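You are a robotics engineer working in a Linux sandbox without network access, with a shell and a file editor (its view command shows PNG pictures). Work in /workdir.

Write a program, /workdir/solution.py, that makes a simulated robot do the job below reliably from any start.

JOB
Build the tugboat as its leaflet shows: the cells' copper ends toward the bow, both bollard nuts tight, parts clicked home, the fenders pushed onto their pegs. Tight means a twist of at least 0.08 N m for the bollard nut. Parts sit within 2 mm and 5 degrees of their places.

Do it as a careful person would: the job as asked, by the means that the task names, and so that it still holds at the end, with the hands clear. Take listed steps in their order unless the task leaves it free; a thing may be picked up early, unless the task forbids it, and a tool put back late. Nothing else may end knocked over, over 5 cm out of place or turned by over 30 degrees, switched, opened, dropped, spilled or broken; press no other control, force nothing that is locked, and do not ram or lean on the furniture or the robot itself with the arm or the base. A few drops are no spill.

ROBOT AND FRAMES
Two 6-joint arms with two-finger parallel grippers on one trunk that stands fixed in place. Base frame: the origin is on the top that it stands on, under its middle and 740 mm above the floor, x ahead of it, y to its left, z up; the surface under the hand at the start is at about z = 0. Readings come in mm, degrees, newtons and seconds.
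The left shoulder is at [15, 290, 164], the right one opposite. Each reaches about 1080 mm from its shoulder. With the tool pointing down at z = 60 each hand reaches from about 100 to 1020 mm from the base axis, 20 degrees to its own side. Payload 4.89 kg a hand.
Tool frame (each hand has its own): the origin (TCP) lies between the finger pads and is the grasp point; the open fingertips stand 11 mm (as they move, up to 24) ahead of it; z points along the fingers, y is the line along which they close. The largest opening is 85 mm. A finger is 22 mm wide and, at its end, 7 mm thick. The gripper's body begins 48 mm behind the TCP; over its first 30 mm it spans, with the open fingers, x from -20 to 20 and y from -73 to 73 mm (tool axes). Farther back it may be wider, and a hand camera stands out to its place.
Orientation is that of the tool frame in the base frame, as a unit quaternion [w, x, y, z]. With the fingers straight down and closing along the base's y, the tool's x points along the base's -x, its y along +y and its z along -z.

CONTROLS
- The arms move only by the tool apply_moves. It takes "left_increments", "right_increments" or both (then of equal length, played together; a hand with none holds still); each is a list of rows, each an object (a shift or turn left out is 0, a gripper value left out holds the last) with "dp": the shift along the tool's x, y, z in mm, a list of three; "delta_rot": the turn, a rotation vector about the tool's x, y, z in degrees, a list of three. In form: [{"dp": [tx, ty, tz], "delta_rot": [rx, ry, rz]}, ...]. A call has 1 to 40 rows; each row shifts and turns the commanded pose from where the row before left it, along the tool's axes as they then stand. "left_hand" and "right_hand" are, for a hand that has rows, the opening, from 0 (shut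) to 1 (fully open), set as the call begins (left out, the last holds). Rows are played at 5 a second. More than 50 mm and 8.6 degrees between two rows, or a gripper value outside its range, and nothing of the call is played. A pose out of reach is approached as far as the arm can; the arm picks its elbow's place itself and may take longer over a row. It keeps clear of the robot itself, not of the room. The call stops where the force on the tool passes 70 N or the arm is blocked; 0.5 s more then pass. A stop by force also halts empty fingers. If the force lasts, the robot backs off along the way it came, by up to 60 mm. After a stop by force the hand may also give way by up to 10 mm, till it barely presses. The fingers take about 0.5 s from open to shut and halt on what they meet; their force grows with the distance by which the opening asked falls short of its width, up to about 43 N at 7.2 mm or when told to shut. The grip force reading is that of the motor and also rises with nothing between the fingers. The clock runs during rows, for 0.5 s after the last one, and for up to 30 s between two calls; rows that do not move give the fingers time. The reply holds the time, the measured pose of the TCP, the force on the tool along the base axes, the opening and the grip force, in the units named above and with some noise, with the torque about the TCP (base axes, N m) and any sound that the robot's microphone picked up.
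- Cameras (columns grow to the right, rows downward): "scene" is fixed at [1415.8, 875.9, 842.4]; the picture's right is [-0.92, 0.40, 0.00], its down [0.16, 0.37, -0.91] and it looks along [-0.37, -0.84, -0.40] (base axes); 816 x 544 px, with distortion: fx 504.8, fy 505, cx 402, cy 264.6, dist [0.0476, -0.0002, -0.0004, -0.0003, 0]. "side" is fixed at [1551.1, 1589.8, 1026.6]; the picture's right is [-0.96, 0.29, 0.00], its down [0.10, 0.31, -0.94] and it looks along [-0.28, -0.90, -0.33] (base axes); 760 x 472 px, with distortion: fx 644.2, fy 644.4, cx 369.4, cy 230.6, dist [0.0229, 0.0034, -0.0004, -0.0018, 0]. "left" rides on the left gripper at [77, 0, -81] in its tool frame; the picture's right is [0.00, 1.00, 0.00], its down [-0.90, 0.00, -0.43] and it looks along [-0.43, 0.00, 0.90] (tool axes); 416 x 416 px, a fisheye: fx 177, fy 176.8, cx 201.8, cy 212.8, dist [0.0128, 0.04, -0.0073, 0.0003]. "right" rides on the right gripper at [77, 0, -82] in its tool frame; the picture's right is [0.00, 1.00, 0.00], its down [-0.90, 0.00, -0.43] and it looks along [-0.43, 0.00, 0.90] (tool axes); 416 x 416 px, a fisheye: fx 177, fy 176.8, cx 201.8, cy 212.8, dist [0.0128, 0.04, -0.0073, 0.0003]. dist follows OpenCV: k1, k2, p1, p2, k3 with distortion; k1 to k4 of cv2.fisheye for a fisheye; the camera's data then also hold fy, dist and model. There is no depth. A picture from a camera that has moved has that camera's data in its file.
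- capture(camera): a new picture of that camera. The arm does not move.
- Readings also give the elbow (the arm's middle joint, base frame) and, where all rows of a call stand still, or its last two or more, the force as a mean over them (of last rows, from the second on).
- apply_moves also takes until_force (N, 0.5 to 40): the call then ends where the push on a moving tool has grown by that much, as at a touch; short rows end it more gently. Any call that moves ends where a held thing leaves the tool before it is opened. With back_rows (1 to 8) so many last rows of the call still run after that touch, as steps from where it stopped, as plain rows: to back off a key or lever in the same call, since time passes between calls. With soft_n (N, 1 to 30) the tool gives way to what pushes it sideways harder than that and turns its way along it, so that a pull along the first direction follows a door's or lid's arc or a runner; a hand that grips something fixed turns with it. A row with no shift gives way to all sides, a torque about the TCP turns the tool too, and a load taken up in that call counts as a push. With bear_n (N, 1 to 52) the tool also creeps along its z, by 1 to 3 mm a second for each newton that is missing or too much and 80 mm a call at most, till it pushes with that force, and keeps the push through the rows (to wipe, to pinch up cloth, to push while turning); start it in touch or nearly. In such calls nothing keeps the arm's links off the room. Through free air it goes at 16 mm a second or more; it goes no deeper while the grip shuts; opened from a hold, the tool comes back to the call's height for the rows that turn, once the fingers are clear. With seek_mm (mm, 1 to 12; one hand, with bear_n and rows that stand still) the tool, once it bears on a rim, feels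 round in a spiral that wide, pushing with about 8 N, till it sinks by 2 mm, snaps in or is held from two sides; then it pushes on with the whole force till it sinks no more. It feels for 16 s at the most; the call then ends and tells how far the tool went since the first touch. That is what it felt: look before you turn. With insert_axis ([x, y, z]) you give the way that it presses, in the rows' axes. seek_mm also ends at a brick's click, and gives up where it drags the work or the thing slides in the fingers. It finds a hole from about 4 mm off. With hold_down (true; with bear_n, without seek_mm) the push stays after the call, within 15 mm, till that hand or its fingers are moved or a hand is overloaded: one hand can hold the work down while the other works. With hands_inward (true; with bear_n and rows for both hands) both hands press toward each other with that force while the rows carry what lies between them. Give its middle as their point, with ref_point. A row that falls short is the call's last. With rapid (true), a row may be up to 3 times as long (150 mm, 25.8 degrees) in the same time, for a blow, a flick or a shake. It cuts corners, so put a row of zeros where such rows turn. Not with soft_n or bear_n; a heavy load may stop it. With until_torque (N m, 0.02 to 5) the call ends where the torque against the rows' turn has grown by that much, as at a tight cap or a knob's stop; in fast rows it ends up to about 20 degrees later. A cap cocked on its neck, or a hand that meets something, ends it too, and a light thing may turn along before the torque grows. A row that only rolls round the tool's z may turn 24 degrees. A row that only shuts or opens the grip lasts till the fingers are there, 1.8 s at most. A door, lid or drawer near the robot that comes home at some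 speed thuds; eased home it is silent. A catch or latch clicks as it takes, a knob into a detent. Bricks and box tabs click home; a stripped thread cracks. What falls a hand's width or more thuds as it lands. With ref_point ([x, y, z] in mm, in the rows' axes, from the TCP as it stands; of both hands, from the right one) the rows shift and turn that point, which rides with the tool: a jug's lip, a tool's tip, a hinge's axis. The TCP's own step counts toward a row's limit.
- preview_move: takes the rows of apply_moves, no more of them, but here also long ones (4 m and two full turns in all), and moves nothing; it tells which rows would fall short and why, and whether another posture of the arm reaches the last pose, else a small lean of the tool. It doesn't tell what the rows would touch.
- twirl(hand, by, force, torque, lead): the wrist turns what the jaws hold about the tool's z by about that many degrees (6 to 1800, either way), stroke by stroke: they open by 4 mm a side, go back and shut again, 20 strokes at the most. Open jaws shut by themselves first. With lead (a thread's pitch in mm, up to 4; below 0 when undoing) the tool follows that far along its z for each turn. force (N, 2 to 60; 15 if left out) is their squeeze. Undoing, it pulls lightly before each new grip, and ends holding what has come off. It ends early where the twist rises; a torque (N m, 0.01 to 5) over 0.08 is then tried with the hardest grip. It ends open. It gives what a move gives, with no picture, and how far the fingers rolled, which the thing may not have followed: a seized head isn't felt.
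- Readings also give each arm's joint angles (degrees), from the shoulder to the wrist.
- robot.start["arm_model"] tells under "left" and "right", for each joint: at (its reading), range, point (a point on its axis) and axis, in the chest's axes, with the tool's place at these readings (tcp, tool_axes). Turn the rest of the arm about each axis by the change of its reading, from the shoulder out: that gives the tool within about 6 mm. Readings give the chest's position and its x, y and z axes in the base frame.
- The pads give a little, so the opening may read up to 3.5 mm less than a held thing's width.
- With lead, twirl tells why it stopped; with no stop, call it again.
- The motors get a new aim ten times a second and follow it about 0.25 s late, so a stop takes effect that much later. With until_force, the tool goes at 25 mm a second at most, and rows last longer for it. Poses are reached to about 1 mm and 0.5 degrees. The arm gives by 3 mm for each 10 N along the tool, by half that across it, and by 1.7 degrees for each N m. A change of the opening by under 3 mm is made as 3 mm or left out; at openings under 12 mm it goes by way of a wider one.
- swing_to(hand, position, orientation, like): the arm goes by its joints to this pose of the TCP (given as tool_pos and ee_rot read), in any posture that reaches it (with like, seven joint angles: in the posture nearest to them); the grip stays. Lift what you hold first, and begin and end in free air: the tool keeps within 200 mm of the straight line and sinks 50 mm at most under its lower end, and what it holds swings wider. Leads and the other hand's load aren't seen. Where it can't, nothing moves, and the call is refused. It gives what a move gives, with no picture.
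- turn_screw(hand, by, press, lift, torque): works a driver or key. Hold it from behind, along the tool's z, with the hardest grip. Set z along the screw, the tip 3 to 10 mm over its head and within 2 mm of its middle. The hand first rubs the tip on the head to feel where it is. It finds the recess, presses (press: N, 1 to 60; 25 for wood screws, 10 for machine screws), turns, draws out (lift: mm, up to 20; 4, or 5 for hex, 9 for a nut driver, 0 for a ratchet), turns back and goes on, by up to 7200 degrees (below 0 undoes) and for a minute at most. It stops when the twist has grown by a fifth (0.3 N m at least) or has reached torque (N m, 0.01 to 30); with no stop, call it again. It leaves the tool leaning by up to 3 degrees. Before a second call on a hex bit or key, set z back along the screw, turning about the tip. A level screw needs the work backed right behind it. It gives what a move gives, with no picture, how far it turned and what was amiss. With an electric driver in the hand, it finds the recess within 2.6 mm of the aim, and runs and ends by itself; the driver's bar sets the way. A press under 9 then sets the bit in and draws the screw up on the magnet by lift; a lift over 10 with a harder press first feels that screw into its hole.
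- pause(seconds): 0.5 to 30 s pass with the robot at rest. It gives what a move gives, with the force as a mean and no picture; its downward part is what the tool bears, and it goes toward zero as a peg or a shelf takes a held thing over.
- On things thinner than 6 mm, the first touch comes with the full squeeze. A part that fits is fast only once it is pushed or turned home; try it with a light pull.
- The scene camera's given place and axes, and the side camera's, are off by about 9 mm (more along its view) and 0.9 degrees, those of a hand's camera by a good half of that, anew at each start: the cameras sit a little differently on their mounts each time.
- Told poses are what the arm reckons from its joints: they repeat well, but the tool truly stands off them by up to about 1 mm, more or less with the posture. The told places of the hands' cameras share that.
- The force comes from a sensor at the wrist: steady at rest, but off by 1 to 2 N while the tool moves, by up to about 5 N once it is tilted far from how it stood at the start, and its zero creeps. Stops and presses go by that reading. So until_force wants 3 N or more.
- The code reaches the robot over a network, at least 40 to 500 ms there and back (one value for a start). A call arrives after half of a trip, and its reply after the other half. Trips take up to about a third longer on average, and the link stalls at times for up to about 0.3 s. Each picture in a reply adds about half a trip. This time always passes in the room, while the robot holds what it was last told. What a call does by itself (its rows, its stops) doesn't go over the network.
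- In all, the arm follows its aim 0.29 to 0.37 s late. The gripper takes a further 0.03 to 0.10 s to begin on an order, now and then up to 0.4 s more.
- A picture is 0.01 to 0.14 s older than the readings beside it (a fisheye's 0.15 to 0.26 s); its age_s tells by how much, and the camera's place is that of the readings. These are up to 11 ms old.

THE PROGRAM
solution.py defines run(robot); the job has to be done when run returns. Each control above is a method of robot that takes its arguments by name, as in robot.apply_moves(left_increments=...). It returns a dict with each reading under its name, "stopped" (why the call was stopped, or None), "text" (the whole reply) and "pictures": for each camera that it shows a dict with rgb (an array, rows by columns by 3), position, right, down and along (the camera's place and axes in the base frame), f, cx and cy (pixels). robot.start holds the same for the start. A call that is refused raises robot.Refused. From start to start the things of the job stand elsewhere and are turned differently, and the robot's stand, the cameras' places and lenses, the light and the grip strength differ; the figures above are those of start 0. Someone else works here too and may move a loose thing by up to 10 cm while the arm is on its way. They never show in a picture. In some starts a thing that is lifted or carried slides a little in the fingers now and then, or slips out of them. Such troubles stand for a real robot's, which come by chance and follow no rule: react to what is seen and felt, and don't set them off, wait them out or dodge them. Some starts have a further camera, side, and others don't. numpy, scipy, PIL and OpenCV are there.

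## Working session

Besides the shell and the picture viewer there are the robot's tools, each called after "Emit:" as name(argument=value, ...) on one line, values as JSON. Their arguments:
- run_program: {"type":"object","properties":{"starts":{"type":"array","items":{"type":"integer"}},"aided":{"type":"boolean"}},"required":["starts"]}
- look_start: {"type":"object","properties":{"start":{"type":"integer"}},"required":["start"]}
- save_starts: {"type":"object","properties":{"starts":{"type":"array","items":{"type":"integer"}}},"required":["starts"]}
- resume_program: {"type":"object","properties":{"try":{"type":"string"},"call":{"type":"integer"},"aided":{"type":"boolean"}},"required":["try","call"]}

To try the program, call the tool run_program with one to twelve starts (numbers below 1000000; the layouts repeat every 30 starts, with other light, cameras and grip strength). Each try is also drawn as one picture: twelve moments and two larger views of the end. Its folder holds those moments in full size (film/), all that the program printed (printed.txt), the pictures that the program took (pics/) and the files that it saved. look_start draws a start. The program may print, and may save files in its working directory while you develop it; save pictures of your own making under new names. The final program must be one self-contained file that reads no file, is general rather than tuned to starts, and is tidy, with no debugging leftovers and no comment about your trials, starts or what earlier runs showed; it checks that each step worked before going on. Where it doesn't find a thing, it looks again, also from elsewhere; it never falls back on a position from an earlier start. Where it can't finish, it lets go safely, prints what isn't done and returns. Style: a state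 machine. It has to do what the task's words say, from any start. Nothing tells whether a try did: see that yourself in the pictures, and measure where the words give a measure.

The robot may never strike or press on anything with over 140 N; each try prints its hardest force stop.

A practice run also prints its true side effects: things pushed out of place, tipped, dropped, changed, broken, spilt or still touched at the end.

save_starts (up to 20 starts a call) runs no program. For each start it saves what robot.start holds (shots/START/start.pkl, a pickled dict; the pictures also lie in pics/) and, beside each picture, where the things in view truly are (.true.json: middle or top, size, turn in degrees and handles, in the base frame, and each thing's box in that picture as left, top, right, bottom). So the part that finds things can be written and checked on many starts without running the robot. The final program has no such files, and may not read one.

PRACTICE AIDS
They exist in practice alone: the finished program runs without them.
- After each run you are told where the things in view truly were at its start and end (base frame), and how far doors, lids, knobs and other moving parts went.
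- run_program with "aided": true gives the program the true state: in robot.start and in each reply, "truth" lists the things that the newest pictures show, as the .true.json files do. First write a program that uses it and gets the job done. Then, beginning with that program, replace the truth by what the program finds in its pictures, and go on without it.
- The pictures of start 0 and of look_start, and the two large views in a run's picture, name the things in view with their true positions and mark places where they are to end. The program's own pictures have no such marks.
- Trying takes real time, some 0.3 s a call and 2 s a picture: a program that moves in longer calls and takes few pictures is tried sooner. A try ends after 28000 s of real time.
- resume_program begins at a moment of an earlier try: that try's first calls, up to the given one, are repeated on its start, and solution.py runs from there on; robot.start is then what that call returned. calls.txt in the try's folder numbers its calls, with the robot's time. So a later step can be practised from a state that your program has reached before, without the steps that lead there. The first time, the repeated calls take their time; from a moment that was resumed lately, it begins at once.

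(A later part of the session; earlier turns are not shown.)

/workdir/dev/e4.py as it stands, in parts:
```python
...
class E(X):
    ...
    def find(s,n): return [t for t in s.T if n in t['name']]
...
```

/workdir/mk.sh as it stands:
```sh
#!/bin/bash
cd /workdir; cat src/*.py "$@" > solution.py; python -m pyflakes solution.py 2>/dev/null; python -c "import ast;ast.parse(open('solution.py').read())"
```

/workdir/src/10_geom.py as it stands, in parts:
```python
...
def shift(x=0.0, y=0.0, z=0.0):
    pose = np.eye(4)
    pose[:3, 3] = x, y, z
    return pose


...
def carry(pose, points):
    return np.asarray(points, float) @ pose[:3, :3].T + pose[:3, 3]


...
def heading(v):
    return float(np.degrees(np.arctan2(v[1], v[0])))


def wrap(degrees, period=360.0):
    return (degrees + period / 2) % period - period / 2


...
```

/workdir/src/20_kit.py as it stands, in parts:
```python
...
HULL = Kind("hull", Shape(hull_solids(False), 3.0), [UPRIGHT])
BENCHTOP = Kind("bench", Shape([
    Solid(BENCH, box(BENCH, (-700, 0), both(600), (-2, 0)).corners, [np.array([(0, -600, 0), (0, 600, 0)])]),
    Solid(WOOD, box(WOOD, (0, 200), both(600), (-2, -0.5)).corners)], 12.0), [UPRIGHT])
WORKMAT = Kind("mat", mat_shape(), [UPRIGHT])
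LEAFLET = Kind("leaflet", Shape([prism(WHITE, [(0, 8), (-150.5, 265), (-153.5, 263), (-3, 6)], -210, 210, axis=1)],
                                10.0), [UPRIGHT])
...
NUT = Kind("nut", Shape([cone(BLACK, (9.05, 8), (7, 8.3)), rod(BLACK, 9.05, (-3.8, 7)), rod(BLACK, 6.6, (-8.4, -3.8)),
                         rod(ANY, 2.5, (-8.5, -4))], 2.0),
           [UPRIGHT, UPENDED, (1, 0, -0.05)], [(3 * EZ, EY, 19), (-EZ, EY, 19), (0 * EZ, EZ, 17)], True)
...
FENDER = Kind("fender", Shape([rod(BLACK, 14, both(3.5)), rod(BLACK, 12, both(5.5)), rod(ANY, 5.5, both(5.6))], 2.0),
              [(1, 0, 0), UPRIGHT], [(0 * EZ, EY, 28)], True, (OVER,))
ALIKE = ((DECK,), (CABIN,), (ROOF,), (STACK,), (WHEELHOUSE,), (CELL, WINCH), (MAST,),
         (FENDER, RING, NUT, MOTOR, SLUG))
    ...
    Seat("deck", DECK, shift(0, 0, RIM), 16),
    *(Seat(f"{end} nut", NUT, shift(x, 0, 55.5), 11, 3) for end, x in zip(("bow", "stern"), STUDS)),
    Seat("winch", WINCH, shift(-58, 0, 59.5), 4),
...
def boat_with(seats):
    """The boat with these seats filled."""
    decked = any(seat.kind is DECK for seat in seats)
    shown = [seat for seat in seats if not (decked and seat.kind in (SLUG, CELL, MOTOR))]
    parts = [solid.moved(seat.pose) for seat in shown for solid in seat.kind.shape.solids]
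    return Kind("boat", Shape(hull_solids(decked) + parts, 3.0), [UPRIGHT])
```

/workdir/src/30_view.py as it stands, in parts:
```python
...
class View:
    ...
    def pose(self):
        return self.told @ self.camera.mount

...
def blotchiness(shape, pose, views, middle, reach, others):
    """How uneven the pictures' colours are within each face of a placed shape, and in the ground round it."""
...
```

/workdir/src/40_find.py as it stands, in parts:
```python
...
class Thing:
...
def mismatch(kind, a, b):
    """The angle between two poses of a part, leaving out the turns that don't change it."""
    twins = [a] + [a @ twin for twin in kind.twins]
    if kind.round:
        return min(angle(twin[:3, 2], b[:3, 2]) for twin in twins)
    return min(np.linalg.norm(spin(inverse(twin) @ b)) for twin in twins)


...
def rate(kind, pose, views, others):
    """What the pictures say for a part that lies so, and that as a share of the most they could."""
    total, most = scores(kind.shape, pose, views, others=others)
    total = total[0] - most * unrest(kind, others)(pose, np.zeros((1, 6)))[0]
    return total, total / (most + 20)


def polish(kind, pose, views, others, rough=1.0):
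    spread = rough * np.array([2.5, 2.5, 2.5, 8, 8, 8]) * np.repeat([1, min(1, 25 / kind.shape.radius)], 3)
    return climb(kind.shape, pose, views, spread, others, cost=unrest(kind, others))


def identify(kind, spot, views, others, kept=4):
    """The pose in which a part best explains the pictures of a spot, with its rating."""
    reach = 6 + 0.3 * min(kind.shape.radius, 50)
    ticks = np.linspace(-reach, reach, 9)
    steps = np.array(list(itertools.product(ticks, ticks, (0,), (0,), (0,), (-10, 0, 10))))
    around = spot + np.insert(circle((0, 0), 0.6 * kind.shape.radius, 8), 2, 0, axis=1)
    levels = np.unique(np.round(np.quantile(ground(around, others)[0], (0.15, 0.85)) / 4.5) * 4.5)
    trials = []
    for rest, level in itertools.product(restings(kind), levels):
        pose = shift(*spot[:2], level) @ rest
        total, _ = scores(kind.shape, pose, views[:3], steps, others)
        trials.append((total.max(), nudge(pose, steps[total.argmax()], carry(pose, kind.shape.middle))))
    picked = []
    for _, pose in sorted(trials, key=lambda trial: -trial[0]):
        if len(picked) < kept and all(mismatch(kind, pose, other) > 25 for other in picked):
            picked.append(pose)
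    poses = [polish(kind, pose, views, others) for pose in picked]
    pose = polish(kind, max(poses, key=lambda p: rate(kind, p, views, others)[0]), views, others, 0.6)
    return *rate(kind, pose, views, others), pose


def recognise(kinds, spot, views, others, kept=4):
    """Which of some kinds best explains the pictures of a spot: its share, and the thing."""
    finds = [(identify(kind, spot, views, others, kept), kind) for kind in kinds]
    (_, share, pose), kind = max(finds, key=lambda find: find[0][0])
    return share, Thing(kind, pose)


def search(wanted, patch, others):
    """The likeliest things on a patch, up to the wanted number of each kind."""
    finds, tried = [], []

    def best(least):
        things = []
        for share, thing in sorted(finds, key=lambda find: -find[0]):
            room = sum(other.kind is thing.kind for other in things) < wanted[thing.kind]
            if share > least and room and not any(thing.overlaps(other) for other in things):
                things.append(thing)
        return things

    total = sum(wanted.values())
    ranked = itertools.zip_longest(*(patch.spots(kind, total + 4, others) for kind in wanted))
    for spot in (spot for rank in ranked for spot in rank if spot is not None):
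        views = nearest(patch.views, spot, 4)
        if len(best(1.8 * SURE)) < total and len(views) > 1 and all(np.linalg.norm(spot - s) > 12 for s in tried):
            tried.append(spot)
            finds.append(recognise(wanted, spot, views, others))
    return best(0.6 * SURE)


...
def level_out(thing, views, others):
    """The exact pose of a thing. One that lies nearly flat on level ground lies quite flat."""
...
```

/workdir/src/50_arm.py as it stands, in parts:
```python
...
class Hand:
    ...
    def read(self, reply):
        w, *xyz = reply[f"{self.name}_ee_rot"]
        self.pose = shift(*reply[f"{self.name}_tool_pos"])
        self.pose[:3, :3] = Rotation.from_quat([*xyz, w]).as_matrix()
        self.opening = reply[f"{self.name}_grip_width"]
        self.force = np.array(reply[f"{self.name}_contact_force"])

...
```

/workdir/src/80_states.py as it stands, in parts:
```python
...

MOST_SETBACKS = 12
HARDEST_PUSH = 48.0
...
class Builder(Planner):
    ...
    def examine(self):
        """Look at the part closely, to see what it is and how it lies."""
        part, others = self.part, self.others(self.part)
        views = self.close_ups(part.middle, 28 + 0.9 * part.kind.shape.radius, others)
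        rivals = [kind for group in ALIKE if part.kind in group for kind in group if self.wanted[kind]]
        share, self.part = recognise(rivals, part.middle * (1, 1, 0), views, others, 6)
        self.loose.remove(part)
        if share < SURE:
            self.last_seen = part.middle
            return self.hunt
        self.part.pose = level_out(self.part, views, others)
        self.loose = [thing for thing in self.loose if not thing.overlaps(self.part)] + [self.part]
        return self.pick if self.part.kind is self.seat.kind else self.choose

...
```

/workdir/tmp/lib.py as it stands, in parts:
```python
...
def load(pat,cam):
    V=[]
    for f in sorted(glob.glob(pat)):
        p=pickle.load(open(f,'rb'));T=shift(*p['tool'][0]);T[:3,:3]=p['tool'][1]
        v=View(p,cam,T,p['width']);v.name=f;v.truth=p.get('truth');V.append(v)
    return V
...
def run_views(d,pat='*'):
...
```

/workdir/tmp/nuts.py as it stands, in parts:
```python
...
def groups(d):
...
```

```bash
cd /workdir && export OMP_NUM_THREADS=1 OPENBLAS_NUM_THREADS=1 && cat > tmp/tour.py <<'E'
exec(open('tmp/lib.py').read())
KN={k.name:k for k in [k for g in ALIKE for k in g]+[WORKMAT,BENCHTOP,LEAFLET]}
def tours(d):
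    V={int(v.name[1:4]):v for v in run_views(d,'*tour')};out=[]
    for l in open(f'runs/{d}/trace.txt'):
        if l.startswith('TOUR'):
            a,b=l[5:].split('[');a=a.split();v0,v1=int(a[-2]),int(a[-1]);kn=' '.join(a[:-2]);m=np.array(b.strip(' ]\n').split(),float)
            g=[V[i] for i in range(v0,v1)]
            if len(g)<2: continue
            st=g[0].state;tr=[t for t in g[0].truth or [] if np.linalg.norm(t['centre']-m)<20]
            oth=[(boat_with([]).shape if 0 else HULL.shape,st['boat'])]+[(KN[k].shape,x) for k,x in st['fix'].items()]
            me=None
            for k,x in st['loose']:
                if np.linalg.norm(carry(x,KN[k].shape.middle)-m)<0.3: me=Thing(KN[k],x)
                else: oth.append((KN[k].shape,x))
            out.append((d,g,me,tr[0] if tr else None,oth))
    return out
RUNS=[f'013_start{s}' for s in (0,11,15,17,21,26)]
if __name__=='__main__':
  for d in RUNS:
    for d,g,me,t,oth in tours(d):
        print(d[9:],g[0].name[:4],me.kind.name,me.pose[2,:3].round(2),heading(me.pose[:2,0]).__round__(),heading(me.pose[:2,2]).__round__(), t and (t['name'],t['yaw'],t['tilt'],(t['centre']-me.middle).round(1)))
E
python tmp/tour.py | grep -v "slug slug\|cell\|fender"
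```

```text
0 v037 motor [0.01 0.01 1.  ] 90 -36 ('boat motor', 90.0, 0, array([-0.7,  0.2,  0.1]))
0 v040 slug [-0. -0.  1.] 11 55 ('ballast slug', -73.0, 0, array([-0.7,  0.6,  0.4]))
0 v049 slug [ 0.01 -0.01  1.  ] -14 125 ('ballast slug', 131.0, 0, array([-0.9,  0.7,  0.7]))
0 v055 nut [ 0.01 -0.01  1.  ] 1 150 ('bollard nut', 68.0, 0, array([-1. ,  0.1,  0.4]))
0 v058 wheelhouse [-0.  0.  1.] 90 55 ('wheelhouse', 90.0, 0, array([-1.1, -0.1,  0.1]))
0 v061 winch [-1.    0.   -0.06] 99 -78 ('tow winch', -78.0, 94, array([-1.1,  0.2,  0.2]))
0 v064 stack ring [0. 0. 1.] 4 -162 None
0 v067 cabin [ 0. -0.  1.] -162 -57 ('tugboat cabin', -162.0, 0, array([-1.5, -0.1,  0.4]))
0 v070 roof [-0.  0.  1.] 29 -7 None
0 v073 nut [ 0.01 -0.01  1.  ] 9 152 ('bollard nut', -92.0, 0, array([-0.9, -0.1,  1. ]))
0 v076 mast [-1.    0.01  0.  ] -107 -172 None
0 v079 smokestack [-1.   -0.06  0.01] 103 -173 ('smokestack', -83.0, 90, array([-1. ,  0.6, -0.4]))
11 v041 motor [0.24 0.15 0.96] 44 -103 ('boat motor', 45.0, 26, array([ 0.1, -0.1, -2. ]))
11 v044 slug [0.11 0.01 0.99] -1 -177 ('ballast slug', -151.0, 0, array([ 1. ,  0.6, -0.6]))
11 v053 slug [-0.01 -0.01  1.  ] -2 52 ('ballast slug', -176.0, 0, array([-0.3,  0.7,  0. ]))
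11 v056 smokestack [-0.98  0.21 -0.  ] -91 178 ('smokestack', -92.0, 90, array([-0.3, -1.2,  0.2]))
11 v059 winch [-1.    0.   -0.08] 149 -29 ('tow winch', -29.0, 94, array([-0.4,  1. ,  0.4]))
11 v062 roof [-0. -0.  1.] -4 42 None
11 v065 mast [-1.   -0.06  0.01] 40 122 None
11 v068 stack ring [0. 0. 1.] 11 -151 None
11 v071 cabin [0.16 0.01 0.99] -5 179 None
11 v074 nut [ 0.01 -0.01  1.  ] -2 150 ('bollard nut', -32.0, 0, array([0.2, 0.9, 1. ]))
11 v077 wheelhouse [-0.01  0.    1.  ] -95 -121 ('wheelhouse', -95.0, 0, array([ 0.1,  1.2, -0.1]))
11 v080 nut [ 0. -0.  1.] 14 -168 ('bollard nut', 164.0, 84, array([-0.5,  0.9,  1.5]))
15 v040 smokestack [-1.   -0.01 -0.02] -2 142 ('smokestack', -128.0, 90, array([-2.2, -2.3, -0.2]))
15 v043 nut [-0. -0.  1.] 3 66 ('bollard nut', -161.0, 0, array([-0.2,  0.6,  0.8]))
15 v046 mast [-1.   -0.07  0.01] -10 68 None
15 v049 wheelhouse [-0.  0.  1.] 53 -26 ('wheelhouse', -126.0, 0, array([-1. ,  1.1,  0. ]))
15 v052 cabin [-0.  0.  1.] 98 24 ('tugboat cabin', 98.0, 0, array([-0.6,  1.3,  0.2]))
15 v055 roof [ 0. -0.  1.] 0 152 None
15 v058 stack ring [-0.01 -0.    1.  ] -5 19 None
15 v061 nut [0. 0. 1.] 16 -91 ('bollard nut', 17.0, 0, array([-0.9,  1.1,  0.7]))
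15 v064 winch [ 0.01  0.01 -1.  ] 73 19 ('tow winch', 72.0, 180, array([-0.5,  1.3,  0.4]))
17 v039 slug [ 0. -0.  1.] 1 146 ('ballast slug', -166.0, 0, array([-0. ,  0.9,  0.4]))
17 v045 slug [-0.   -0.01  1.  ] -1 61 ('ballast slug', -58.0, 0, array([0.4, 0.2, 0.6]))
17 v051 motor [ 0. -0.  1.] 103 -103 ('boat motor', 102.0, 0, array([1. , 1.1, 0.1]))
17 v054 stack ring [-0.   -0.01  1.  ] 1 58 None
17 v057 winch [-1.   -0.   -0.07] -178 1 ('tow winch', 1.0, 94, array([-0.2, -0. ,  0.4]))
17 v060 smokestack [-1.   -0.02 -0.  ] 173 -97 ('smokestack', 172.0, 90, array([ 0.4, -0.7, -0.1]))
17 v063 roof [ 0. -0.  1.] 5 103 None
17 v066 nut [ 0.01 -0.    1.  ] 9 170 ('bollard nut', -77.0, 84, array([ 0.1, -0.7,  0.9]))
17 v069 cabin [-0. -0.  1.] 102 178 ('tugboat cabin', 102.0, 0, array([ 0.3, -0.5,  0.7]))
17 v072 nut [0.   0.04 1.  ] 5 -93 ('bollard nut', 2.0, 0, array([ 0.5, -0.2,  0.8]))
17 v075 mast [-1.    0.07  0.01] -72 -154 None
17 v078 wheelhouse [0.05 0.29 0.96] -165 95 ('wheelhouse', -165.0, 19, array([0.7, 0.4, 0.4]))
21 v041 slug [-0.96 -0.29 -0.01] -5 86 ('ballast slug', 175.0, 90, array([-0.8, -0.7,  0.3]))
21 v050 motor [-0.01 -0.    1.  ] 27 33 ('boat motor', 25.0, 0, array([-1. ,  0.1,  0.5]))
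21 v053 slug [-0.02  0.01  1.  ] 4 -14 ('ballast slug', 150.0, 0, array([-1.3, -0.3, -0. ]))
21 v056 stack ring [ 0.   -0.01  1.  ] -13 87 None
21 v059 wheelhouse [-0.01 -0.    1.  ] -90 -69 ('wheelhouse', -90.0, 0, array([-0.7,  0.6, -0.1]))
21 v062 nut [0.01 0.02 1.  ] 9 -99 ('bollard nut', -169.0, 0, array([-0.9,  0.7,  0.9]))
21 v065 mast [-1.   -0.06 -0.  ] 1 94 None
21 v068 roof [-0.  0.  1.] 0 -16 None
21 v071 nut [ 0.01 -0.    1.  ] -6 156 ('bollard nut', -10.0, 0, array([-0.6,  0.3,  0.7]))
21 v074 cabin [-0.    0.01  1.  ] 108 28 ('tugboat cabin', 108.0, 0, array([-1. ,  0. ,  0.5]))
21 v077 smokestack [-1.    0.03 -0.01] 149 45 ('smokestack', -41.0, 91, array([-0.3,  0.6,  0. ]))
21 v080 winch [-0.97 -0.26  0.02] -167 -82 ('tow winch', 9.0, 90, array([-0.9,  0.2, -0. ]))
26 v039 motor [-0.19 -0.28  0.94] -151 -94 ('boat motor', -151.0, 27, array([-0.2, -0.2,  0.1]))
26 v042 slug [-0.04  0.01  1.  ] 6 -4 ('ballast slug', 118.0, 0, array([-0.2, -0.3,  0.1]))
26 v051 slug [ 0. -0.  1.] 2 146 ('ballast slug', -15.0, 0, array([-0. , -0.3,  0.5]))
26 v054 wheelhouse [-0.01 -0.    1.  ] 173 177 ('wheelhouse', 173.0, 0, array([-0.6, -0.7, -0. ]))
26 v057 nut [-0.01 -0.01  1.  ] 8 57 ('bollard nut', 92.0, 0, array([-0.9, -0.1,  1. ]))
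26 v060 nut [ 0.06 -0.05  1.  ] 8 146 ('bollard nut', 171.0, 0, array([-0.4, -0.6,  0.6]))
26 v063 stack ring [-0. -0.  1.] 3 23 None
26 v066 roof [ 0. -0.  1.] 0 102 None
26 v069 cabin [0. 0. 1.] -132 121 ('tugboat cabin', -132.0, 0, array([-1.2, -1. ,  0.3]))
26 v072 mast [-1.    0.05  0.02] 34 -31 None
26 v075 smokestack [-1.   -0.06 -0.04] -90 33 ('smokestack', -53.0, 91, array([-0.7,  0.1,  0.2]))
26 v078 winch [-0.89 -0.31 -0.33] -134 0 ('tow winch', 46.0, 111, array([-1.1, -0.4, -0.2]))
```

```bash
cd /workdir && export OMP_NUM_THREADS=1 OPENBLAS_NUM_THREADS=1 && python - <<'E'
import re
s=open('src/40_find.py').read()
s=s.replace('''def identify(kind, spot, views, others, kept=4):
    """The pose in which a part best explains the pictures of a spot, with its rating."""
''','''def guesses(kind, spot, views, others, kept):
    """Unlike poses in which a part may lie at a spot, each drawn onto the pictures."""
''')
s=s.replace('''    poses = [polish(kind, pose, views, others) for pose in picked]
    pose = polish(kind, max(poses, key=lambda p: rate(kind, p, views, others)[0]), views, others, 0.6)
    return *rate(kind, pose, views, others), pose


def recognise(kinds, spot, views, others, kept=4):
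    """Which of some kinds best explains the pictures of a spot: its share, and the thing."""
    finds = [(identify(kind, spot, views, others, kept), kind) for kind in kinds]
    (_, share, pose), kind = max(finds, key=lambda find: find[0][0])
    return share, Thing(kind, pose)
''','''    return [polish(kind, pose, views, others) for pose in picked]


def identify(kind, spot, views, others):
    """The pose in which a part best explains the pictures of a spot, with its rating."""
    pose = max(guesses(kind, spot, views, others, 4), key=lambda pose: rate(kind, pose, views, others)[0])
    pose = polish(kind, pose, views, others, 0.6)
    return *rate(kind, pose, views, others), pose


def recognise(kinds, spot, views, others):
    """Which of some kinds best explains the pictures of a spot: its share, and the thing."""
    finds = [(identify(kind, spot, views, others), kind) for kind in kinds]
    (_, share, pose), kind = max(finds, key=lambda find: find[0][0])
    return share, Thing(kind, pose)
''')
open('src/40_find.py','w').write(s)
E
cat > tmp/tour2.py <<'E'
exec(open('tmp/tour.py').read().split("if __name__")[0])
out=[]
for d in sys.argv[2:]:
    for d,g,me,t,oth in tours(d):
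        if me.kind is FENDER: continue
        t0=time.process_time();k=me.kind
        P=[polish(k,p,g,oth,0.6) for p in guesses(k,me.middle*(1,1,0),g,oth,14)]
        R=[rate(k,p,g,oth) for p in P];t1=time.process_time()
        b=P[int(np.argmax([r[0] for r in R]))];m=carry(b,k.shape.middle)
        B=[blotchiness(k.shape,p,g,m,1.4*k.shape.radius,oth) for p in P]
        out.append((d,g[0].name[:4],k.name,P,R,B))
        i,j=int(np.argmax([r[0] for r in R])),int(np.argmin(B))
        oth_r=[R[q][0] for q in range(len(P)) if mismatch(k,P[q],P[i])>20];oth_b=[B[q] for q in range(len(P)) if mismatch(k,P[q],P[j])>20]
        print(d[9:],g[0].name[:4],k.name,len(P),'cpu %.1f %.1f'%(t1-t0,time.process_time()-t1),'rate %.0f (%.2f) 2nd %.0f'%(R[i][0],R[i][1],max(oth_r,default=0)),'blot margin %.2f share %.2f'%(min(oth_b,default=0)-B[j],R[j][1]),'DIFF %.0f'%mismatch(k,P[i],P[j]) if mismatch(k,P[i],P[j])>6 else '',flush=True)
pickle.dump(out,open(f'tmp/tour_{sys.argv[1]}.pkl','wb'))
E
python tmp/tour2.py a 013_start0 013_start11 013_start15 > tmp/ta.txt & python tmp/tour2.py b 013_start17 013_start21 013_start26 > tmp/tb.txt; wait; cat tmp/ta.txt tmp/tb.txt | sort -k3,3 -s
```

```text
0 v067 cabin 14 cpu 3.4 0.2 rate 1929 (0.83) 2nd 1785 blot margin 0.07 share 0.83 
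11 v071 cabin 14 cpu 4.0 0.2 rate 168 (0.08) 2nd -10 blot margin 0.01 share -0.04 DIFF 66
15 v052 cabin 14 cpu 3.6 0.2 rate 2037 (0.84) 2nd 1897 blot margin 0.04 share 0.84 
17 v069 cabin 14 cpu 3.7 0.3 rate 1789 (0.81) 2nd 1679 blot margin 0.04 share 0.81 
21 v074 cabin 14 cpu 3.8 0.2 rate 1742 (0.77) 2nd 1581 blot margin 0.06 share 0.77 
26 v069 cabin 14 cpu 3.3 0.3 rate 2263 (0.88) 2nd 2125 blot margin 0.07 share 0.88 
0 v043 cell 9 cpu 1.3 0.1 rate 611 (0.77) 2nd 224 blot margin 1.44 share 0.75 
0 v052 cell 8 cpu 1.5 0.1 rate 525 (0.80) 2nd 222 blot margin 1.05 share 0.80 
11 v038 cell 10 cpu 1.3 0.2 rate 588 (0.80) 2nd 238 blot margin 1.36 share 0.79 
11 v050 cell 9 cpu 1.4 0.1 rate 513 (0.73) 2nd 214 blot margin 1.29 share 0.73 
15 v038 cell 8 cpu 0.9 0.1 rate 378 (0.71) 2nd 83 blot margin 0.50 share 0.71 
17 v036 cell 10 cpu 1.7 0.2 rate 613 (0.85) 2nd 247 blot margin 1.17 share 0.85 
17 v048 cell 10 cpu 1.9 0.2 rate 641 (0.85) 2nd 214 blot margin 0.89 share 0.85 
21 v038 cell 8 cpu 1.1 0.1 rate 658 (0.84) 2nd 272 blot margin 1.48 share 0.84 
21 v044 cell 10 cpu 1.4 0.1 rate 619 (0.84) 2nd 200 blot margin 0.82 share 0.84 
26 v036 cell 10 cpu 1.4 0.1 rate 503 (0.68) 2nd 220 blot margin 0.72 share 0.66 
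26 v045 cell 9 cpu 1.3 0.1 rate 632 (0.81) 2nd 207 blot margin 1.04 share 0.80 
0 v076 mast 8 cpu 1.3 0.1 rate 489 (0.74) 2nd 311 blot margin 0.15 share 0.74 
11 v065 mast 7 cpu 1.4 0.1 rate 519 (0.81) 2nd 335 blot margin 0.11 share 0.81 
15 v046 mast 8 cpu 1.4 0.1 rate 602 (0.84) 2nd 368 blot margin 0.23 share 0.84 
17 v075 mast 8 cpu 1.5 0.1 rate 427 (0.74) 2nd 314 blot margin 0.12 share 0.74 
21 v065 mast 6 cpu 1.1 0.1 rate 518 (0.85) 2nd 329 blot margin 0.12 share 0.85 
26 v072 mast 5 cpu 1.0 0.1 rate 455 (0.68) 2nd 344 blot margin 0.09 share 0.68 
0 v037 motor 14 cpu 2.9 0.2 rate 610 (0.54) 2nd 451 blot margin 0.28 share 0.54 
11 v041 motor 14 cpu 2.5 0.2 rate 453 (0.43) 2nd 274 blot margin 0.11 share 0.43 
17 v051 motor 14 cpu 2.6 0.2 rate 497 (0.50) 2nd 335 blot margin 0.17 share 0.50 
21 v050 motor 14 cpu 2.5 0.2 rate 650 (0.54) 2nd 509 blot margin 0.17 share 0.54 
26 v039 motor 14 cpu 2.5 0.2 rate 371 (0.35) 2nd 348 blot margin 0.06 share 0.35 
0 v055 nut 9 cpu 1.4 0.1 rate 481 (0.74) 2nd 408 blot margin 0.10 share 0.74 
0 v073 nut 8 cpu 1.2 0.1 rate 473 (0.82) 2nd 416 blot margin 0.23 share 0.82 
11 v074 nut 11 cpu 1.5 0.2 rate 492 (0.82) 2nd 406 blot margin 0.04 share 0.82 
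11 v080 nut 8 cpu 1.1 0.1 rate 488 (0.81) 2nd 427 blot margin 0.18 share 0.81 
15 v043 nut 10 cpu 1.4 0.2 rate 509 (0.80) 2nd 479 blot margin 0.13 share 0.80 
15 v061 nut 9 cpu 1.2 0.1 rate 476 (0.75) 2nd 452 blot margin 0.19 share 0.75 
17 v066 nut 11 cpu 1.5 0.2 rate 290 (0.54) 2nd 290 blot margin 0.16 share 0.52 DIFF 93
17 v072 nut 11 cpu 1.6 0.2 rate 410 (0.77) 2nd 324 blot margin 0.03 share 0.77 
21 v062 nut 10 cpu 1.4 0.2 rate 467 (0.81) 2nd 411 blot margin 0.15 share 0.81 
21 v071 nut 10 cpu 1.3 0.2 rate 490 (0.85) 2nd 428 blot margin 0.09 share 0.85 
26 v057 nut 11 cpu 1.5 0.2 rate 477 (0.82) 2nd 389 blot margin 0.17 share 0.82 
26 v060 nut 13 cpu 1.7 0.2 rate 518 (0.82) 2nd 451 blot margin 0.23 share 0.82 
0 v070 roof 5 cpu 1.1 0.1 rate 1216 (0.96) 2nd 585 blot margin 0.44 share 0.96 
11 v062 roof 5 cpu 1.2 0.1 rate 1113 (0.93) 2nd 692 blot margin 0.21 share 0.93 
15 v055 roof 6 cpu 1.2 0.1 rate 1222 (0.94) 2nd 645 blot margin 0.97 share 0.94 
17 v063 roof 6 cpu 1.4 0.1 rate 1102 (0.94) 2nd 633 blot margin 0.62 share 0.94 
21 v068 roof 5 cpu 1.1 0.1 rate 1125 (0.95) 2nd 624 blot margin 0.94 share 0.95 
26 v066 roof 5 cpu 1.1 0.1 rate 1206 (0.94) 2nd 698 blot margin 1.10 share 0.94 
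0 v040 slug 4 cpu 0.7 0.1 rate 292 (0.56) 2nd 163 blot margin 0.61 share 0.56 
0 v049 slug 3 cpu 0.7 0.0 rate 261 (0.49) 2nd 124 blot margin 0.48 share 0.49 
11 v044 slug 5 cpu 0.8 0.1 rate 251 (0.51) 2nd 155 blot margin 0.73 share 0.51 
11 v053 slug 5 cpu 1.1 0.1 rate 304 (0.62) 2nd 149 blot margin 0.64 share 0.62 
17 v039 slug 5 cpu 0.8 0.1 rate 258 (0.58) 2nd 138 blot margin 0.72 share 0.58 
17 v045 slug 4 cpu 0.8 0.1 rate 257 (0.54) 2nd 144 blot margin 0.68 share 0.54 
21 v041 slug 5 cpu 0.7 0.1 rate 179 (0.36) 2nd 84 blot margin 0.55 share 0.36 
21 v053 slug 5 cpu 0.8 0.1 rate 283 (0.54) 2nd 132 blot margin 0.73 share 0.54 
26 v042 slug 5 cpu 0.8 0.1 rate 270 (0.54) 2nd 142 blot margin 0.74 share 0.54 
26 v051 slug 5 cpu 0.9 0.1 rate 312 (0.62) 2nd 166 blot margin 0.74 share 0.62 
0 v079 smokestack 10 cpu 1.4 0.1 rate 678 (0.91) 2nd 587 blot margin 0.31 share 0.90 
11 v056 smokestack 9 cpu 1.6 0.1 rate 714 (0.91) 2nd 637 blot margin 0.40 share 0.91 
15 v040 smokestack 11 cpu 1.7 0.2 rate 827 (0.91) 2nd 717 blot margin 0.17 share 0.91 
17 v060 smokestack 11 cpu 1.7 0.2 rate 746 (0.94) 2nd 674 blot margin 0.08 share 0.93 
21 v077 smokestack 11 cpu 1.5 0.2 rate 806 (0.95) 2nd 720 blot margin 0.22 share 0.94 
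26 v075 smokestack 9 cpu 1.5 0.1 rate 844 (0.97) 2nd 704 blot margin 0.16 share 0.96 
0 v064 stack ring 7 cpu 1.1 0.1 rate 559 (0.79) 2nd 141 blot margin 1.01 share 0.79 
11 v068 stack ring 6 cpu 1.0 0.1 rate 618 (0.84) 2nd 232 blot margin 0.92 share 0.84 
15 v058 stack ring 6 cpu 1.0 0.1 rate 638 (0.80) 2nd 228 blot margin 0.93 share 0.80 
17 v054 stack ring 4 cpu 0.9 0.1 rate 546 (0.75) 2nd 158 blot margin 0.85 share 0.75 
21 v056 stack ring 5 cpu 1.0 0.1 rate 685 (0.86) 2nd 250 blot margin 1.16 share 0.86 
26 v063 stack ring 5 cpu 0.9 0.1 rate 669 (0.87) 2nd 258 blot margin 1.08 share 0.87 
0 v058 wheelhouse 14 cpu 3.3 0.2 rate 1468 (0.81) 2nd 1270 blot margin 0.10 share 0.81 
11 v077 wheelhouse 14 cpu 3.7 0.2 rate 1336 (0.78) 2nd 1248 blot margin 0.09 share 0.78 
15 v049 wheelhouse 14 cpu 3.5 0.2 rate 1734 (0.84) 2nd 1397 blot margin 0.09 share 0.84 
17 v078 wheelhouse 14 cpu 3.9 0.2 rate 1088 (0.59) 2nd 913 blot margin 0.13 share 0.59 
21 v059 wheelhouse 14 cpu 3.3 0.2 rate 1513 (0.81) 2nd 1244 blot margin 0.06 share 0.81 
26 v054 wheelhouse 14 cpu 3.3 0.2 rate 1490 (0.79) 2nd 1197 blot margin 0.11 share 0.79 
0 v061 winch 14 cpu 2.7 0.2 rate 1018 (0.82) 2nd 315 blot margin 0.68 share 0.82 
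11 v059 winch 14 cpu 2.8 0.2 rate 1077 (0.82) 2nd 478 blot margin 0.57 share 0.81 
15 v064 winch 14 cpu 2.4 0.2 rate 1018 (0.71) 2nd 418 blot margin 0.66 share 0.70 
17 v057 winch 14 cpu 2.9 0.2 rate 997 (0.78) 2nd 528 blot margin 0.92 share 0.77 
21 v080 winch 14 cpu 2.5 0.2 rate 1005 (0.78) 2nd 363 blot margin 0.85 share 0.78 
26 v078 winch 14 cpu 2.8 0.2 rate 968 (0.72) 2nd 370 blot margin 0.86 share 0.72 
```

```bash
cd /workdir && export OMP_NUM_THREADS=1 OPENBLAS_NUM_THREADS=1 && cat > tmp/nut6.py <<'E'
exec(open('tmp/nuts.py').read().split("if __name__")[0])
exec(open('tmp/tour.py').read().split("if __name__")[0])
def good(p,t):
    z=p[:3,2]
    if t['tilt']<20: return z[2]>0.9
    if t['tilt']>160: return z[2]<-0.9
    return abs(z[2])<0.4 and abs(wrap(heading(z)-t['yaw']-90,180))<30
out=[]
def do(d,g,t,oth):
    k=NUT;P=[polish(k,p,g,oth,0.6) for p in guesses(k,np.array(t['centre'])*(1,1,0),g,oth,14)]
    R=[rate(k,p,g,oth) for p in P];m=carry(P[int(np.argmax([r[0] for r in R]))],k.shape.middle)
    B=[blotchiness(k.shape,p,g,m,1.4*k.shape.radius,oth)/len(g) for p in P]
    out.append((d,g[0].name[:4],t['tilt'],np.array([good(p,t) for p in P]),np.array(R),np.array(B),P))
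if sys.argv[1]=='a':
    for d in ('011_start5','011_start13','012_start5','012_start6'):
        for x in groups(d): do(*x)
else:
    for x in groups('012_start13'): do(*x)
    for d in RUNS:
        for d,g,me,t,oth in tours(d):
            if me.kind is NUT: do(d,g,t,oth)
pickle.dump(out,open(f'tmp/nut6{sys.argv[1]}.pkl','wb'))
E
python tmp/nut6.py a & python tmp/nut6.py b; wait; cat > tmp/nut7.py <<'E'
import pickle,numpy as np
np.set_printoptions(suppress=True,precision=2,linewidth=160)
O=sum((pickle.load(open(f'tmp/nut6{x}.pkl','rb')) for x in 'ab'),[])
for lam in (0,2,4,8,16,100):
    m=[]
    for d,n,tilt,ok,R,B,P in O:
        s=(R[:,0]/R[:,0].max()-lam*B)/(1+lam/8);m.append(s[ok].max(initial=-99)-s[~ok].max(initial=-99))
    m=np.array(m);print(lam,(m<0).sum(),len(m),np.sort(m)[:12],[(O[i][0],O[i][1],O[i][2]) for i in np.flatnonzero(m<0)][:5])
E
python tmp/nut7.py
```

```text
0 18 72 [-0.16 -0.14 -0.14 -0.14 -0.13 -0.11 -0.1  -0.09 -0.07 -0.06 -0.05 -0.04] [('011_start5', 'v094', 90), ('011_start5', 'v098', 90), ('011_start5', 'v110', 90), ('011_start13', 'v118', 90), ('011_start13', 'v122', 84)]
2 6 72 [-0.07 -0.04 -0.02 -0.02 -0.02 -0.01  0.01  0.01  0.01  0.01  0.03  0.03] [('012_start5', 'v140', 180), ('012_start6', 'v147', 84), ('012_start13', 'v132', 84), ('012_start13', 'v144', 84), ('012_start13', 'v172', 90)]
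4 2 72 [-0.03 -0.02  0.01  0.03  0.06  0.06  0.06  0.06  0.06  0.06  0.07  0.07] [('012_start5', 'v140', 180), ('012_start6', 'v147', 84)]
8 3 72 [-0.02 -0.01 -0.01  0.01  0.03  0.08  0.08  0.1   0.12  0.12  0.13  0.13] [('011_start5', 'v102', 0), ('012_start5', 'v140', 180), ('013_start17', 'v072', 0)]
16 3 72 [-0.08 -0.07 -0.03  0.02  0.08  0.09  0.11  0.11  0.13  0.13  0.15  0.17] [('011_start5', 'v102', 0), ('012_start5', 'v140', 180), ('013_start17', 'v072', 0)]
100 3 72 [-0.19 -0.18 -0.04  0.03  0.09  0.11  0.11  0.13  0.15  0.15  0.17  0.17] [('011_start5', 'v102', 0), ('012_start5', 'v140', 180), ('013_start17', 'v072', 0)]
```

```bash
cd /workdir && export OMP_NUM_THREADS=1 OPENBLAS_NUM_THREADS=1 && python - <<'E'
s=open('src/40_find.py').read()
s=s.replace('''def search(wanted, patch, others):''','''def scrutinise(thing, views, others):
    """How a thing lies, from close views: its edges have to fit and its faces to be evenly coloured."""
    kind = thing.kind
    poses = [polish(kind, pose, views, others, 0.6) for pose in guesses(kind, thing.middle * (1, 1, 0), views, others, 14)]
    poses.append(thing.pose)
    totals = np.array([rate(kind, pose, views, others)[0] for pose in poses])
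    blotches = np.array([blotchiness(kind.shape, pose, views, thing.middle, 1.4 * kind.shape.radius, others)
                         for pose in poses])
    return poses[np.argmax(totals / totals.max() - 5 * blotches / len(views))]


def search(wanted, patch, others):''')
open('src/40_find.py','w').write(s)
s=open('src/80_states.py').read()
s=s.replace("part.middle * (1, 1, 0), views, others, 6)","part.middle * (1, 1, 0), views, others)")
s=s.replace('''        self.part.pose = level_out(self.part, views, others)
''','''        self.part.pose = scrutinise(self.part, views, others)
        self.part.pose = level_out(self.part, views, others)
''')
s=s.replace("MOST_SETBACKS = 12","MOST_SETBACKS = 15")
open('src/80_states.py','w').write(s)
s=open('src/20_kit.py').read()
s=s.replace("shift(x, 0, 55.5), 11, 3)","shift(x, 0, 54.5), 11, 3)")
open('src/20_kit.py','w').write(s)
E
rm -f dev/resume.txt; ./mk.sh dev/hook.py
```

```text
(no output)
```

Emit:
run_program(starts=[5,6,13,26], aided=true)

```text
start 5: the program ran to its end; ended at 724 s after 414 calls; force stops 0; side effects: none; picture: runs/014_start5/film.png
truly, at the start (base frame, mm): ballast slug middle [657.0, -156.0, 20.0], turned 77.0 degrees; ballast slug middle [622.0, -322.0, 20.0], turned 171.0 degrees; tugboat deck middle [610.0, -10.0, 26.0], turned 90.0 degrees; tire fender middle [459.0, -266.0, 27.0], turned 90.0 degrees; tire fender middle [459.0, -206.0, 27.0], turned 90.0 degrees; tire fender middle [411.0, -266.0, 27.0], turned 90.0 degrees; tire fender middle [411.0, -206.0, 27.0], turned 90.0 degrees; boat motor middle [509.0, -176.0, 17.0], turned 96.0 degrees; green cell middle [681.0, -340.0, 7.0], turned 51.0 degrees; green cell middle [465.0, -328.0, 16.0], turned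 -164.0 degrees; bollard nut middle [483.0, 291.0, 18.0], turned 92.0 degrees; bollard nut middle [665.0, 238.0, 18.0], turned 24.0 degrees; tugboat cabin middle [420.0, 205.0, 29.0], turned 90.0 degrees; tow winch middle [693.0, 147.0, 10.0], turned 23.0 degrees; wheelhouse middle [493.0, 160.0, 26.0], turned -45.0 degrees; smokestack middle [585.0, 153.0, 31.0], turned 90.0 degrees
truly, at the end (base frame, mm): ballast slug middle [462.0, 29.0, 26.0], turned -78.0 degrees; ballast slug middle [461.0, 62.0, 26.0], turned -35.0 degrees; tugboat deck middle [463.0, -5.0, 58.0], turned 90.0 degrees; tire fender middle [459.0, -266.0, 27.0], turned 90.0 degrees; tire fender middle [459.0, -206.0, 27.0], turned 90.0 degrees; tire fender middle [411.0, -266.0, 27.0], turned 90.0 degrees; tire fender middle [411.0, -206.0, 27.0], turned 90.0 degrees; boat motor middle [463.0, -79.0, 29.0], turned 91.0 degrees; green cell middle [477.0, -23.0, 28.0], turned 90.0 degrees; green cell middle [447.0, -23.0, 28.0], turned 90.0 degrees; bollard nut middle [484.0, 291.0, 18.0], turned 92.0 degrees; bollard nut middle [666.0, 238.0, 18.0], turned 24.0 degrees; tugboat cabin middle [421.0, 205.0, 29.0], turned 90.0 degrees; tow winch middle [693.0, 147.0, 10.0], turned 23.0 degrees; wheelhouse middle [494.0, 160.0, 26.0], turned -45.0 degrees; smokestack middle [586.0, 153.0, 31.0], turned 90.0 degrees
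Not done (put_leaflet_back): no free way for the right hand.
Not fitted: bow nut, stern nut, winch, cabin, smokestack, wheelhouse, stack ring, roof, mast, forward starboard fender, aft starboard fender, forward port fender, aft port fender
troubles {'6make_room': 8, '6put_leaflet_back': 1}

start 6: the program ran to its end; ended at 1046 s after 554 calls; force stops 0; side effects: none; picture: runs/014_start6/film.png
truly, at the start (base frame, mm): ballast slug middle [515.0, -255.0, 20.0], turned -6.0 degrees; ballast slug middle [597.0, -264.0, 20.0], turned -133.0 degrees; tugboat deck middle [610.0, -110.0, 26.0], turned 90.0 degrees; tire fender middle [459.0, -366.0, 27.0], turned 90.0 degrees; tire fender middle [459.0, -306.0, 27.0], turned 90.0 degrees; tire fender middle [411.0, -366.0, 27.0], turned 90.0 degrees; tire fender middle [411.0, -306.0, 27.0], turned 90.0 degrees; boat motor middle [693.0, -282.0, 10.0], turned -167.0 degrees; green cell middle [599.0, -319.0, 16.0], turned -138.0 degrees; green cell middle [592.0, -439.0, 7.0], turned -1.0 degrees; bollard nut middle [495.0, 257.0, 9.0], turned 61.0 degrees; bollard nut middle [574.0, 202.0, 18.0], turned 8.0 degrees; tugboat cabin middle [350.0, 171.0, 27.0], turned 15.0 degrees; tow winch middle [684.0, 64.0, 14.0], turned -47.0 degrees; wheelhouse middle [452.0, 206.0, 26.0], turned -96.0 degrees; smokestack middle [505.0, 49.0, 22.0], turned -9.0 degrees
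truly, at the end (base frame, mm): ballast slug middle [465.0, -40.0, 26.0], turned -75.0 degrees; ballast slug middle [465.0, -72.0, 26.0], turned 109.0 degrees; tugboat deck middle [613.0, -109.0, 26.0], turned 90.0 degrees; tire fender middle [465.0, -366.0, 27.0], turned 91.0 degrees; tire fender middle [465.0, -305.0, 27.0], turned 90.0 degrees; tire fender middle [417.0, -366.0, 27.0], turned 91.0 degrees; tire fender middle [417.0, -306.0, 27.0], turned 90.0 degrees; boat motor middle [696.0, -283.0, 10.0], turned -176.0 degrees; green cell middle [479.0, -124.0, 28.0], turned 90.0 degrees; green cell middle [449.0, -124.0, 28.0], turned 90.0 degrees; bollard nut middle [495.0, 257.0, 9.0], turned 61.0 degrees; bollard nut middle [575.0, 203.0, 18.0], turned 8.0 degrees; tugboat cabin middle [351.0, 170.0, 27.0], turned 15.0 degrees; tow winch middle [686.0, 65.0, 14.0], turned -49.0 degrees; wheelhouse middle [453.0, 206.0, 26.0], turned -95.0 degrees; smokestack middle [506.0, 49.0, 22.0], turned -9.0 degrees
Not done (put_leaflet_back): no free way for the right hand.
Not fitted: motor, deck, bow nut, stern nut, winch, cabin, smokestack, wheelhouse, stack ring, roof, mast, forward starboard fender, aft starboard fender, forward port fender, aft port fender
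troubles {'LEANT': 40, '4put_leaflet_back': 1}

start 13: the program ran to its end; ended at 462 s after 229 calls; force stops 0; side effects: none; picture: runs/014_start13/film.png
truly, at the start (base frame, mm): ballast slug middle [584.0, -176.0, 20.0], turned 88.0 degrees; ballast slug middle [508.0, -353.0, 10.0], turned 172.0 degrees; tugboat deck middle [610.0, -10.0, 26.0], turned 90.0 degrees; tire fender middle [459.0, -266.0, 27.0], turned 90.0 degrees; tire fender middle [459.0, -206.0, 27.0], turned 90.0 degrees; tire fender middle [411.0, -266.0, 27.0], turned 90.0 degrees; tire fender middle [411.0, -206.0, 27.0], turned 90.0 degrees; boat motor middle [371.0, -351.0, 10.0], turned 8.0 degrees; green cell middle [632.0, -250.0, 16.0], turned 179.0 degrees; green cell middle [642.0, -311.0, 16.0], turned 73.0 degrees; bollard nut middle [593.0, 301.0, 18.0], turned 81.0 degrees; bollard nut middle [437.0, 309.0, 18.0], turned -18.0 degrees; tugboat cabin middle [426.0, 245.0, 29.0], turned 2.0 degrees; tow winch middle [633.0, 262.0, 19.0], turned -76.0 degrees; wheelhouse middle [508.0, 162.0, 26.0], turned 90.0 degrees; smokestack middle [650.0, 345.0, 13.0], turned 95.0 degrees
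truly, at the end (base frame, mm): ballast slug middle [584.0, -176.0, 20.0], turned 88.0 degrees; ballast slug middle [459.0, 57.0, 26.0], turned -153.0 degrees; tugboat deck middle [610.0, -10.0, 26.0], turned 90.0 degrees; tire fender middle [459.0, -266.0, 27.0], turned 90.0 degrees; tire fender middle [459.0, -206.0, 27.0], turned 90.0 degrees; tire fender middle [411.0, -266.0, 27.0], turned 90.0 degrees; tire fender middle [411.0, -206.0, 27.0], turned 90.0 degrees; boat motor middle [371.0, -351.0, 10.0], turned 8.0 degrees; green cell middle [632.0, -250.0, 16.0], turned 179.0 degrees; green cell middle [642.0, -311.0, 16.0], turned 73.0 degrees; bollard nut middle [593.0, 301.0, 18.0], turned 81.0 degrees; bollard nut middle [437.0, 309.0, 18.0], turned -18.0 degrees; tugboat cabin middle [426.0, 245.0, 29.0], turned 2.0 degrees; tow winch middle [633.0, 262.0, 19.0], turned -76.0 degrees; wheelhouse middle [508.0, 162.0, 26.0], turned 90.0 degrees; smokestack middle [650.0, 345.0, 13.0], turned 95.0 degrees
Not fitted: aft slug, port cell, starboard cell, motor, deck, bow nut, stern nut, winch, cabin, smokestack, wheelhouse, stack ring, roof, mast, forward starboard fender, aft starboard fender, forward port fender, aft port fender
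troubles {'1pick': 3, '1examine': 13}

start 26: the program ran to its end; ended at 2433 s after 1081 calls; force stops 0; side effects: none; picture: runs/014_start26/film.png
truly, at the start (base frame, mm): ballast slug middle [533.0, -255.0, 20.0], turned -15.0 degrees; ballast slug middle [579.0, -372.0, 20.0], turned 118.0 degrees; tugboat deck middle [610.0, -60.0, 26.0], turned 90.0 degrees; tire fender middle [459.0, -316.0, 27.0], turned 90.0 degrees; tire fender middle [459.0, -256.0, 27.0], turned 90.0 degrees; tire fender middle [411.0, -316.0, 27.0], turned 90.0 degrees; tire fender middle [411.0, -256.0, 27.0], turned 90.0 degrees; boat motor middle [526.0, -385.0, 15.0], turned -151.0 degrees; green cell middle [493.0, -412.0, 7.0], turned 53.0 degrees; green cell middle [695.0, -339.0, 12.0], turned -158.0 degrees; bollard nut middle [572.0, 119.0, 18.0], turned 92.0 degrees; bollard nut middle [673.0, 123.0, 18.0], turned 171.0 degrees; tugboat cabin middle [419.0, 209.0, 29.0], turned -132.0 degrees; tow winch middle [621.0, 261.0, 17.0], turned 46.0 degrees; wheelhouse middle [503.0, 104.0, 26.0], turned 173.0 degrees; smokestack middle [528.0, 254.0, 22.0], turned -53.0 degrees
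truly, at the end (base frame, mm): ballast slug middle [465.0, 18.0, 26.0], turned 21.0 degrees; ballast slug middle [466.0, -14.0, 26.0], turned 139.0 degrees; tugboat deck middle [468.0, -47.0, 58.0], turned 93.0 degrees; tire fender middle [460.0, -316.0, 27.0], turned 90.0 degrees; tire fender middle [460.0, -256.0, 27.0], turned 90.0 degrees; tire fender middle [412.0, -316.0, 27.0], turned 90.0 degrees; tire fender middle [412.0, -256.0, 27.0], turned 90.0 degrees; boat motor middle [472.0, -122.0, 29.0], turned 93.0 degrees; green cell middle [454.0, -66.0, 28.0], turned 93.0 degrees; green cell middle [484.0, -64.0, 28.0], turned 93.0 degrees; bollard nut middle [474.0, -149.0, 64.0], turned 0.0 degrees; bollard nut middle [463.0, 47.0, 63.0], turned 7.0 degrees; tugboat cabin middle [467.0, -35.0, 75.0], turned 93.0 degrees; tow winch middle [471.0, -105.0, 68.0], turned -86.0 degrees; wheelhouse middle [466.0, -16.0, 102.0], turned 93.0 degrees; smokestack middle [468.0, -60.0, 107.0], turned 101.0 degrees
Not fitted: stack ring, roof, mast, forward starboard fender, aft starboard fender, forward port fender, aft port fender
troubles {}
```

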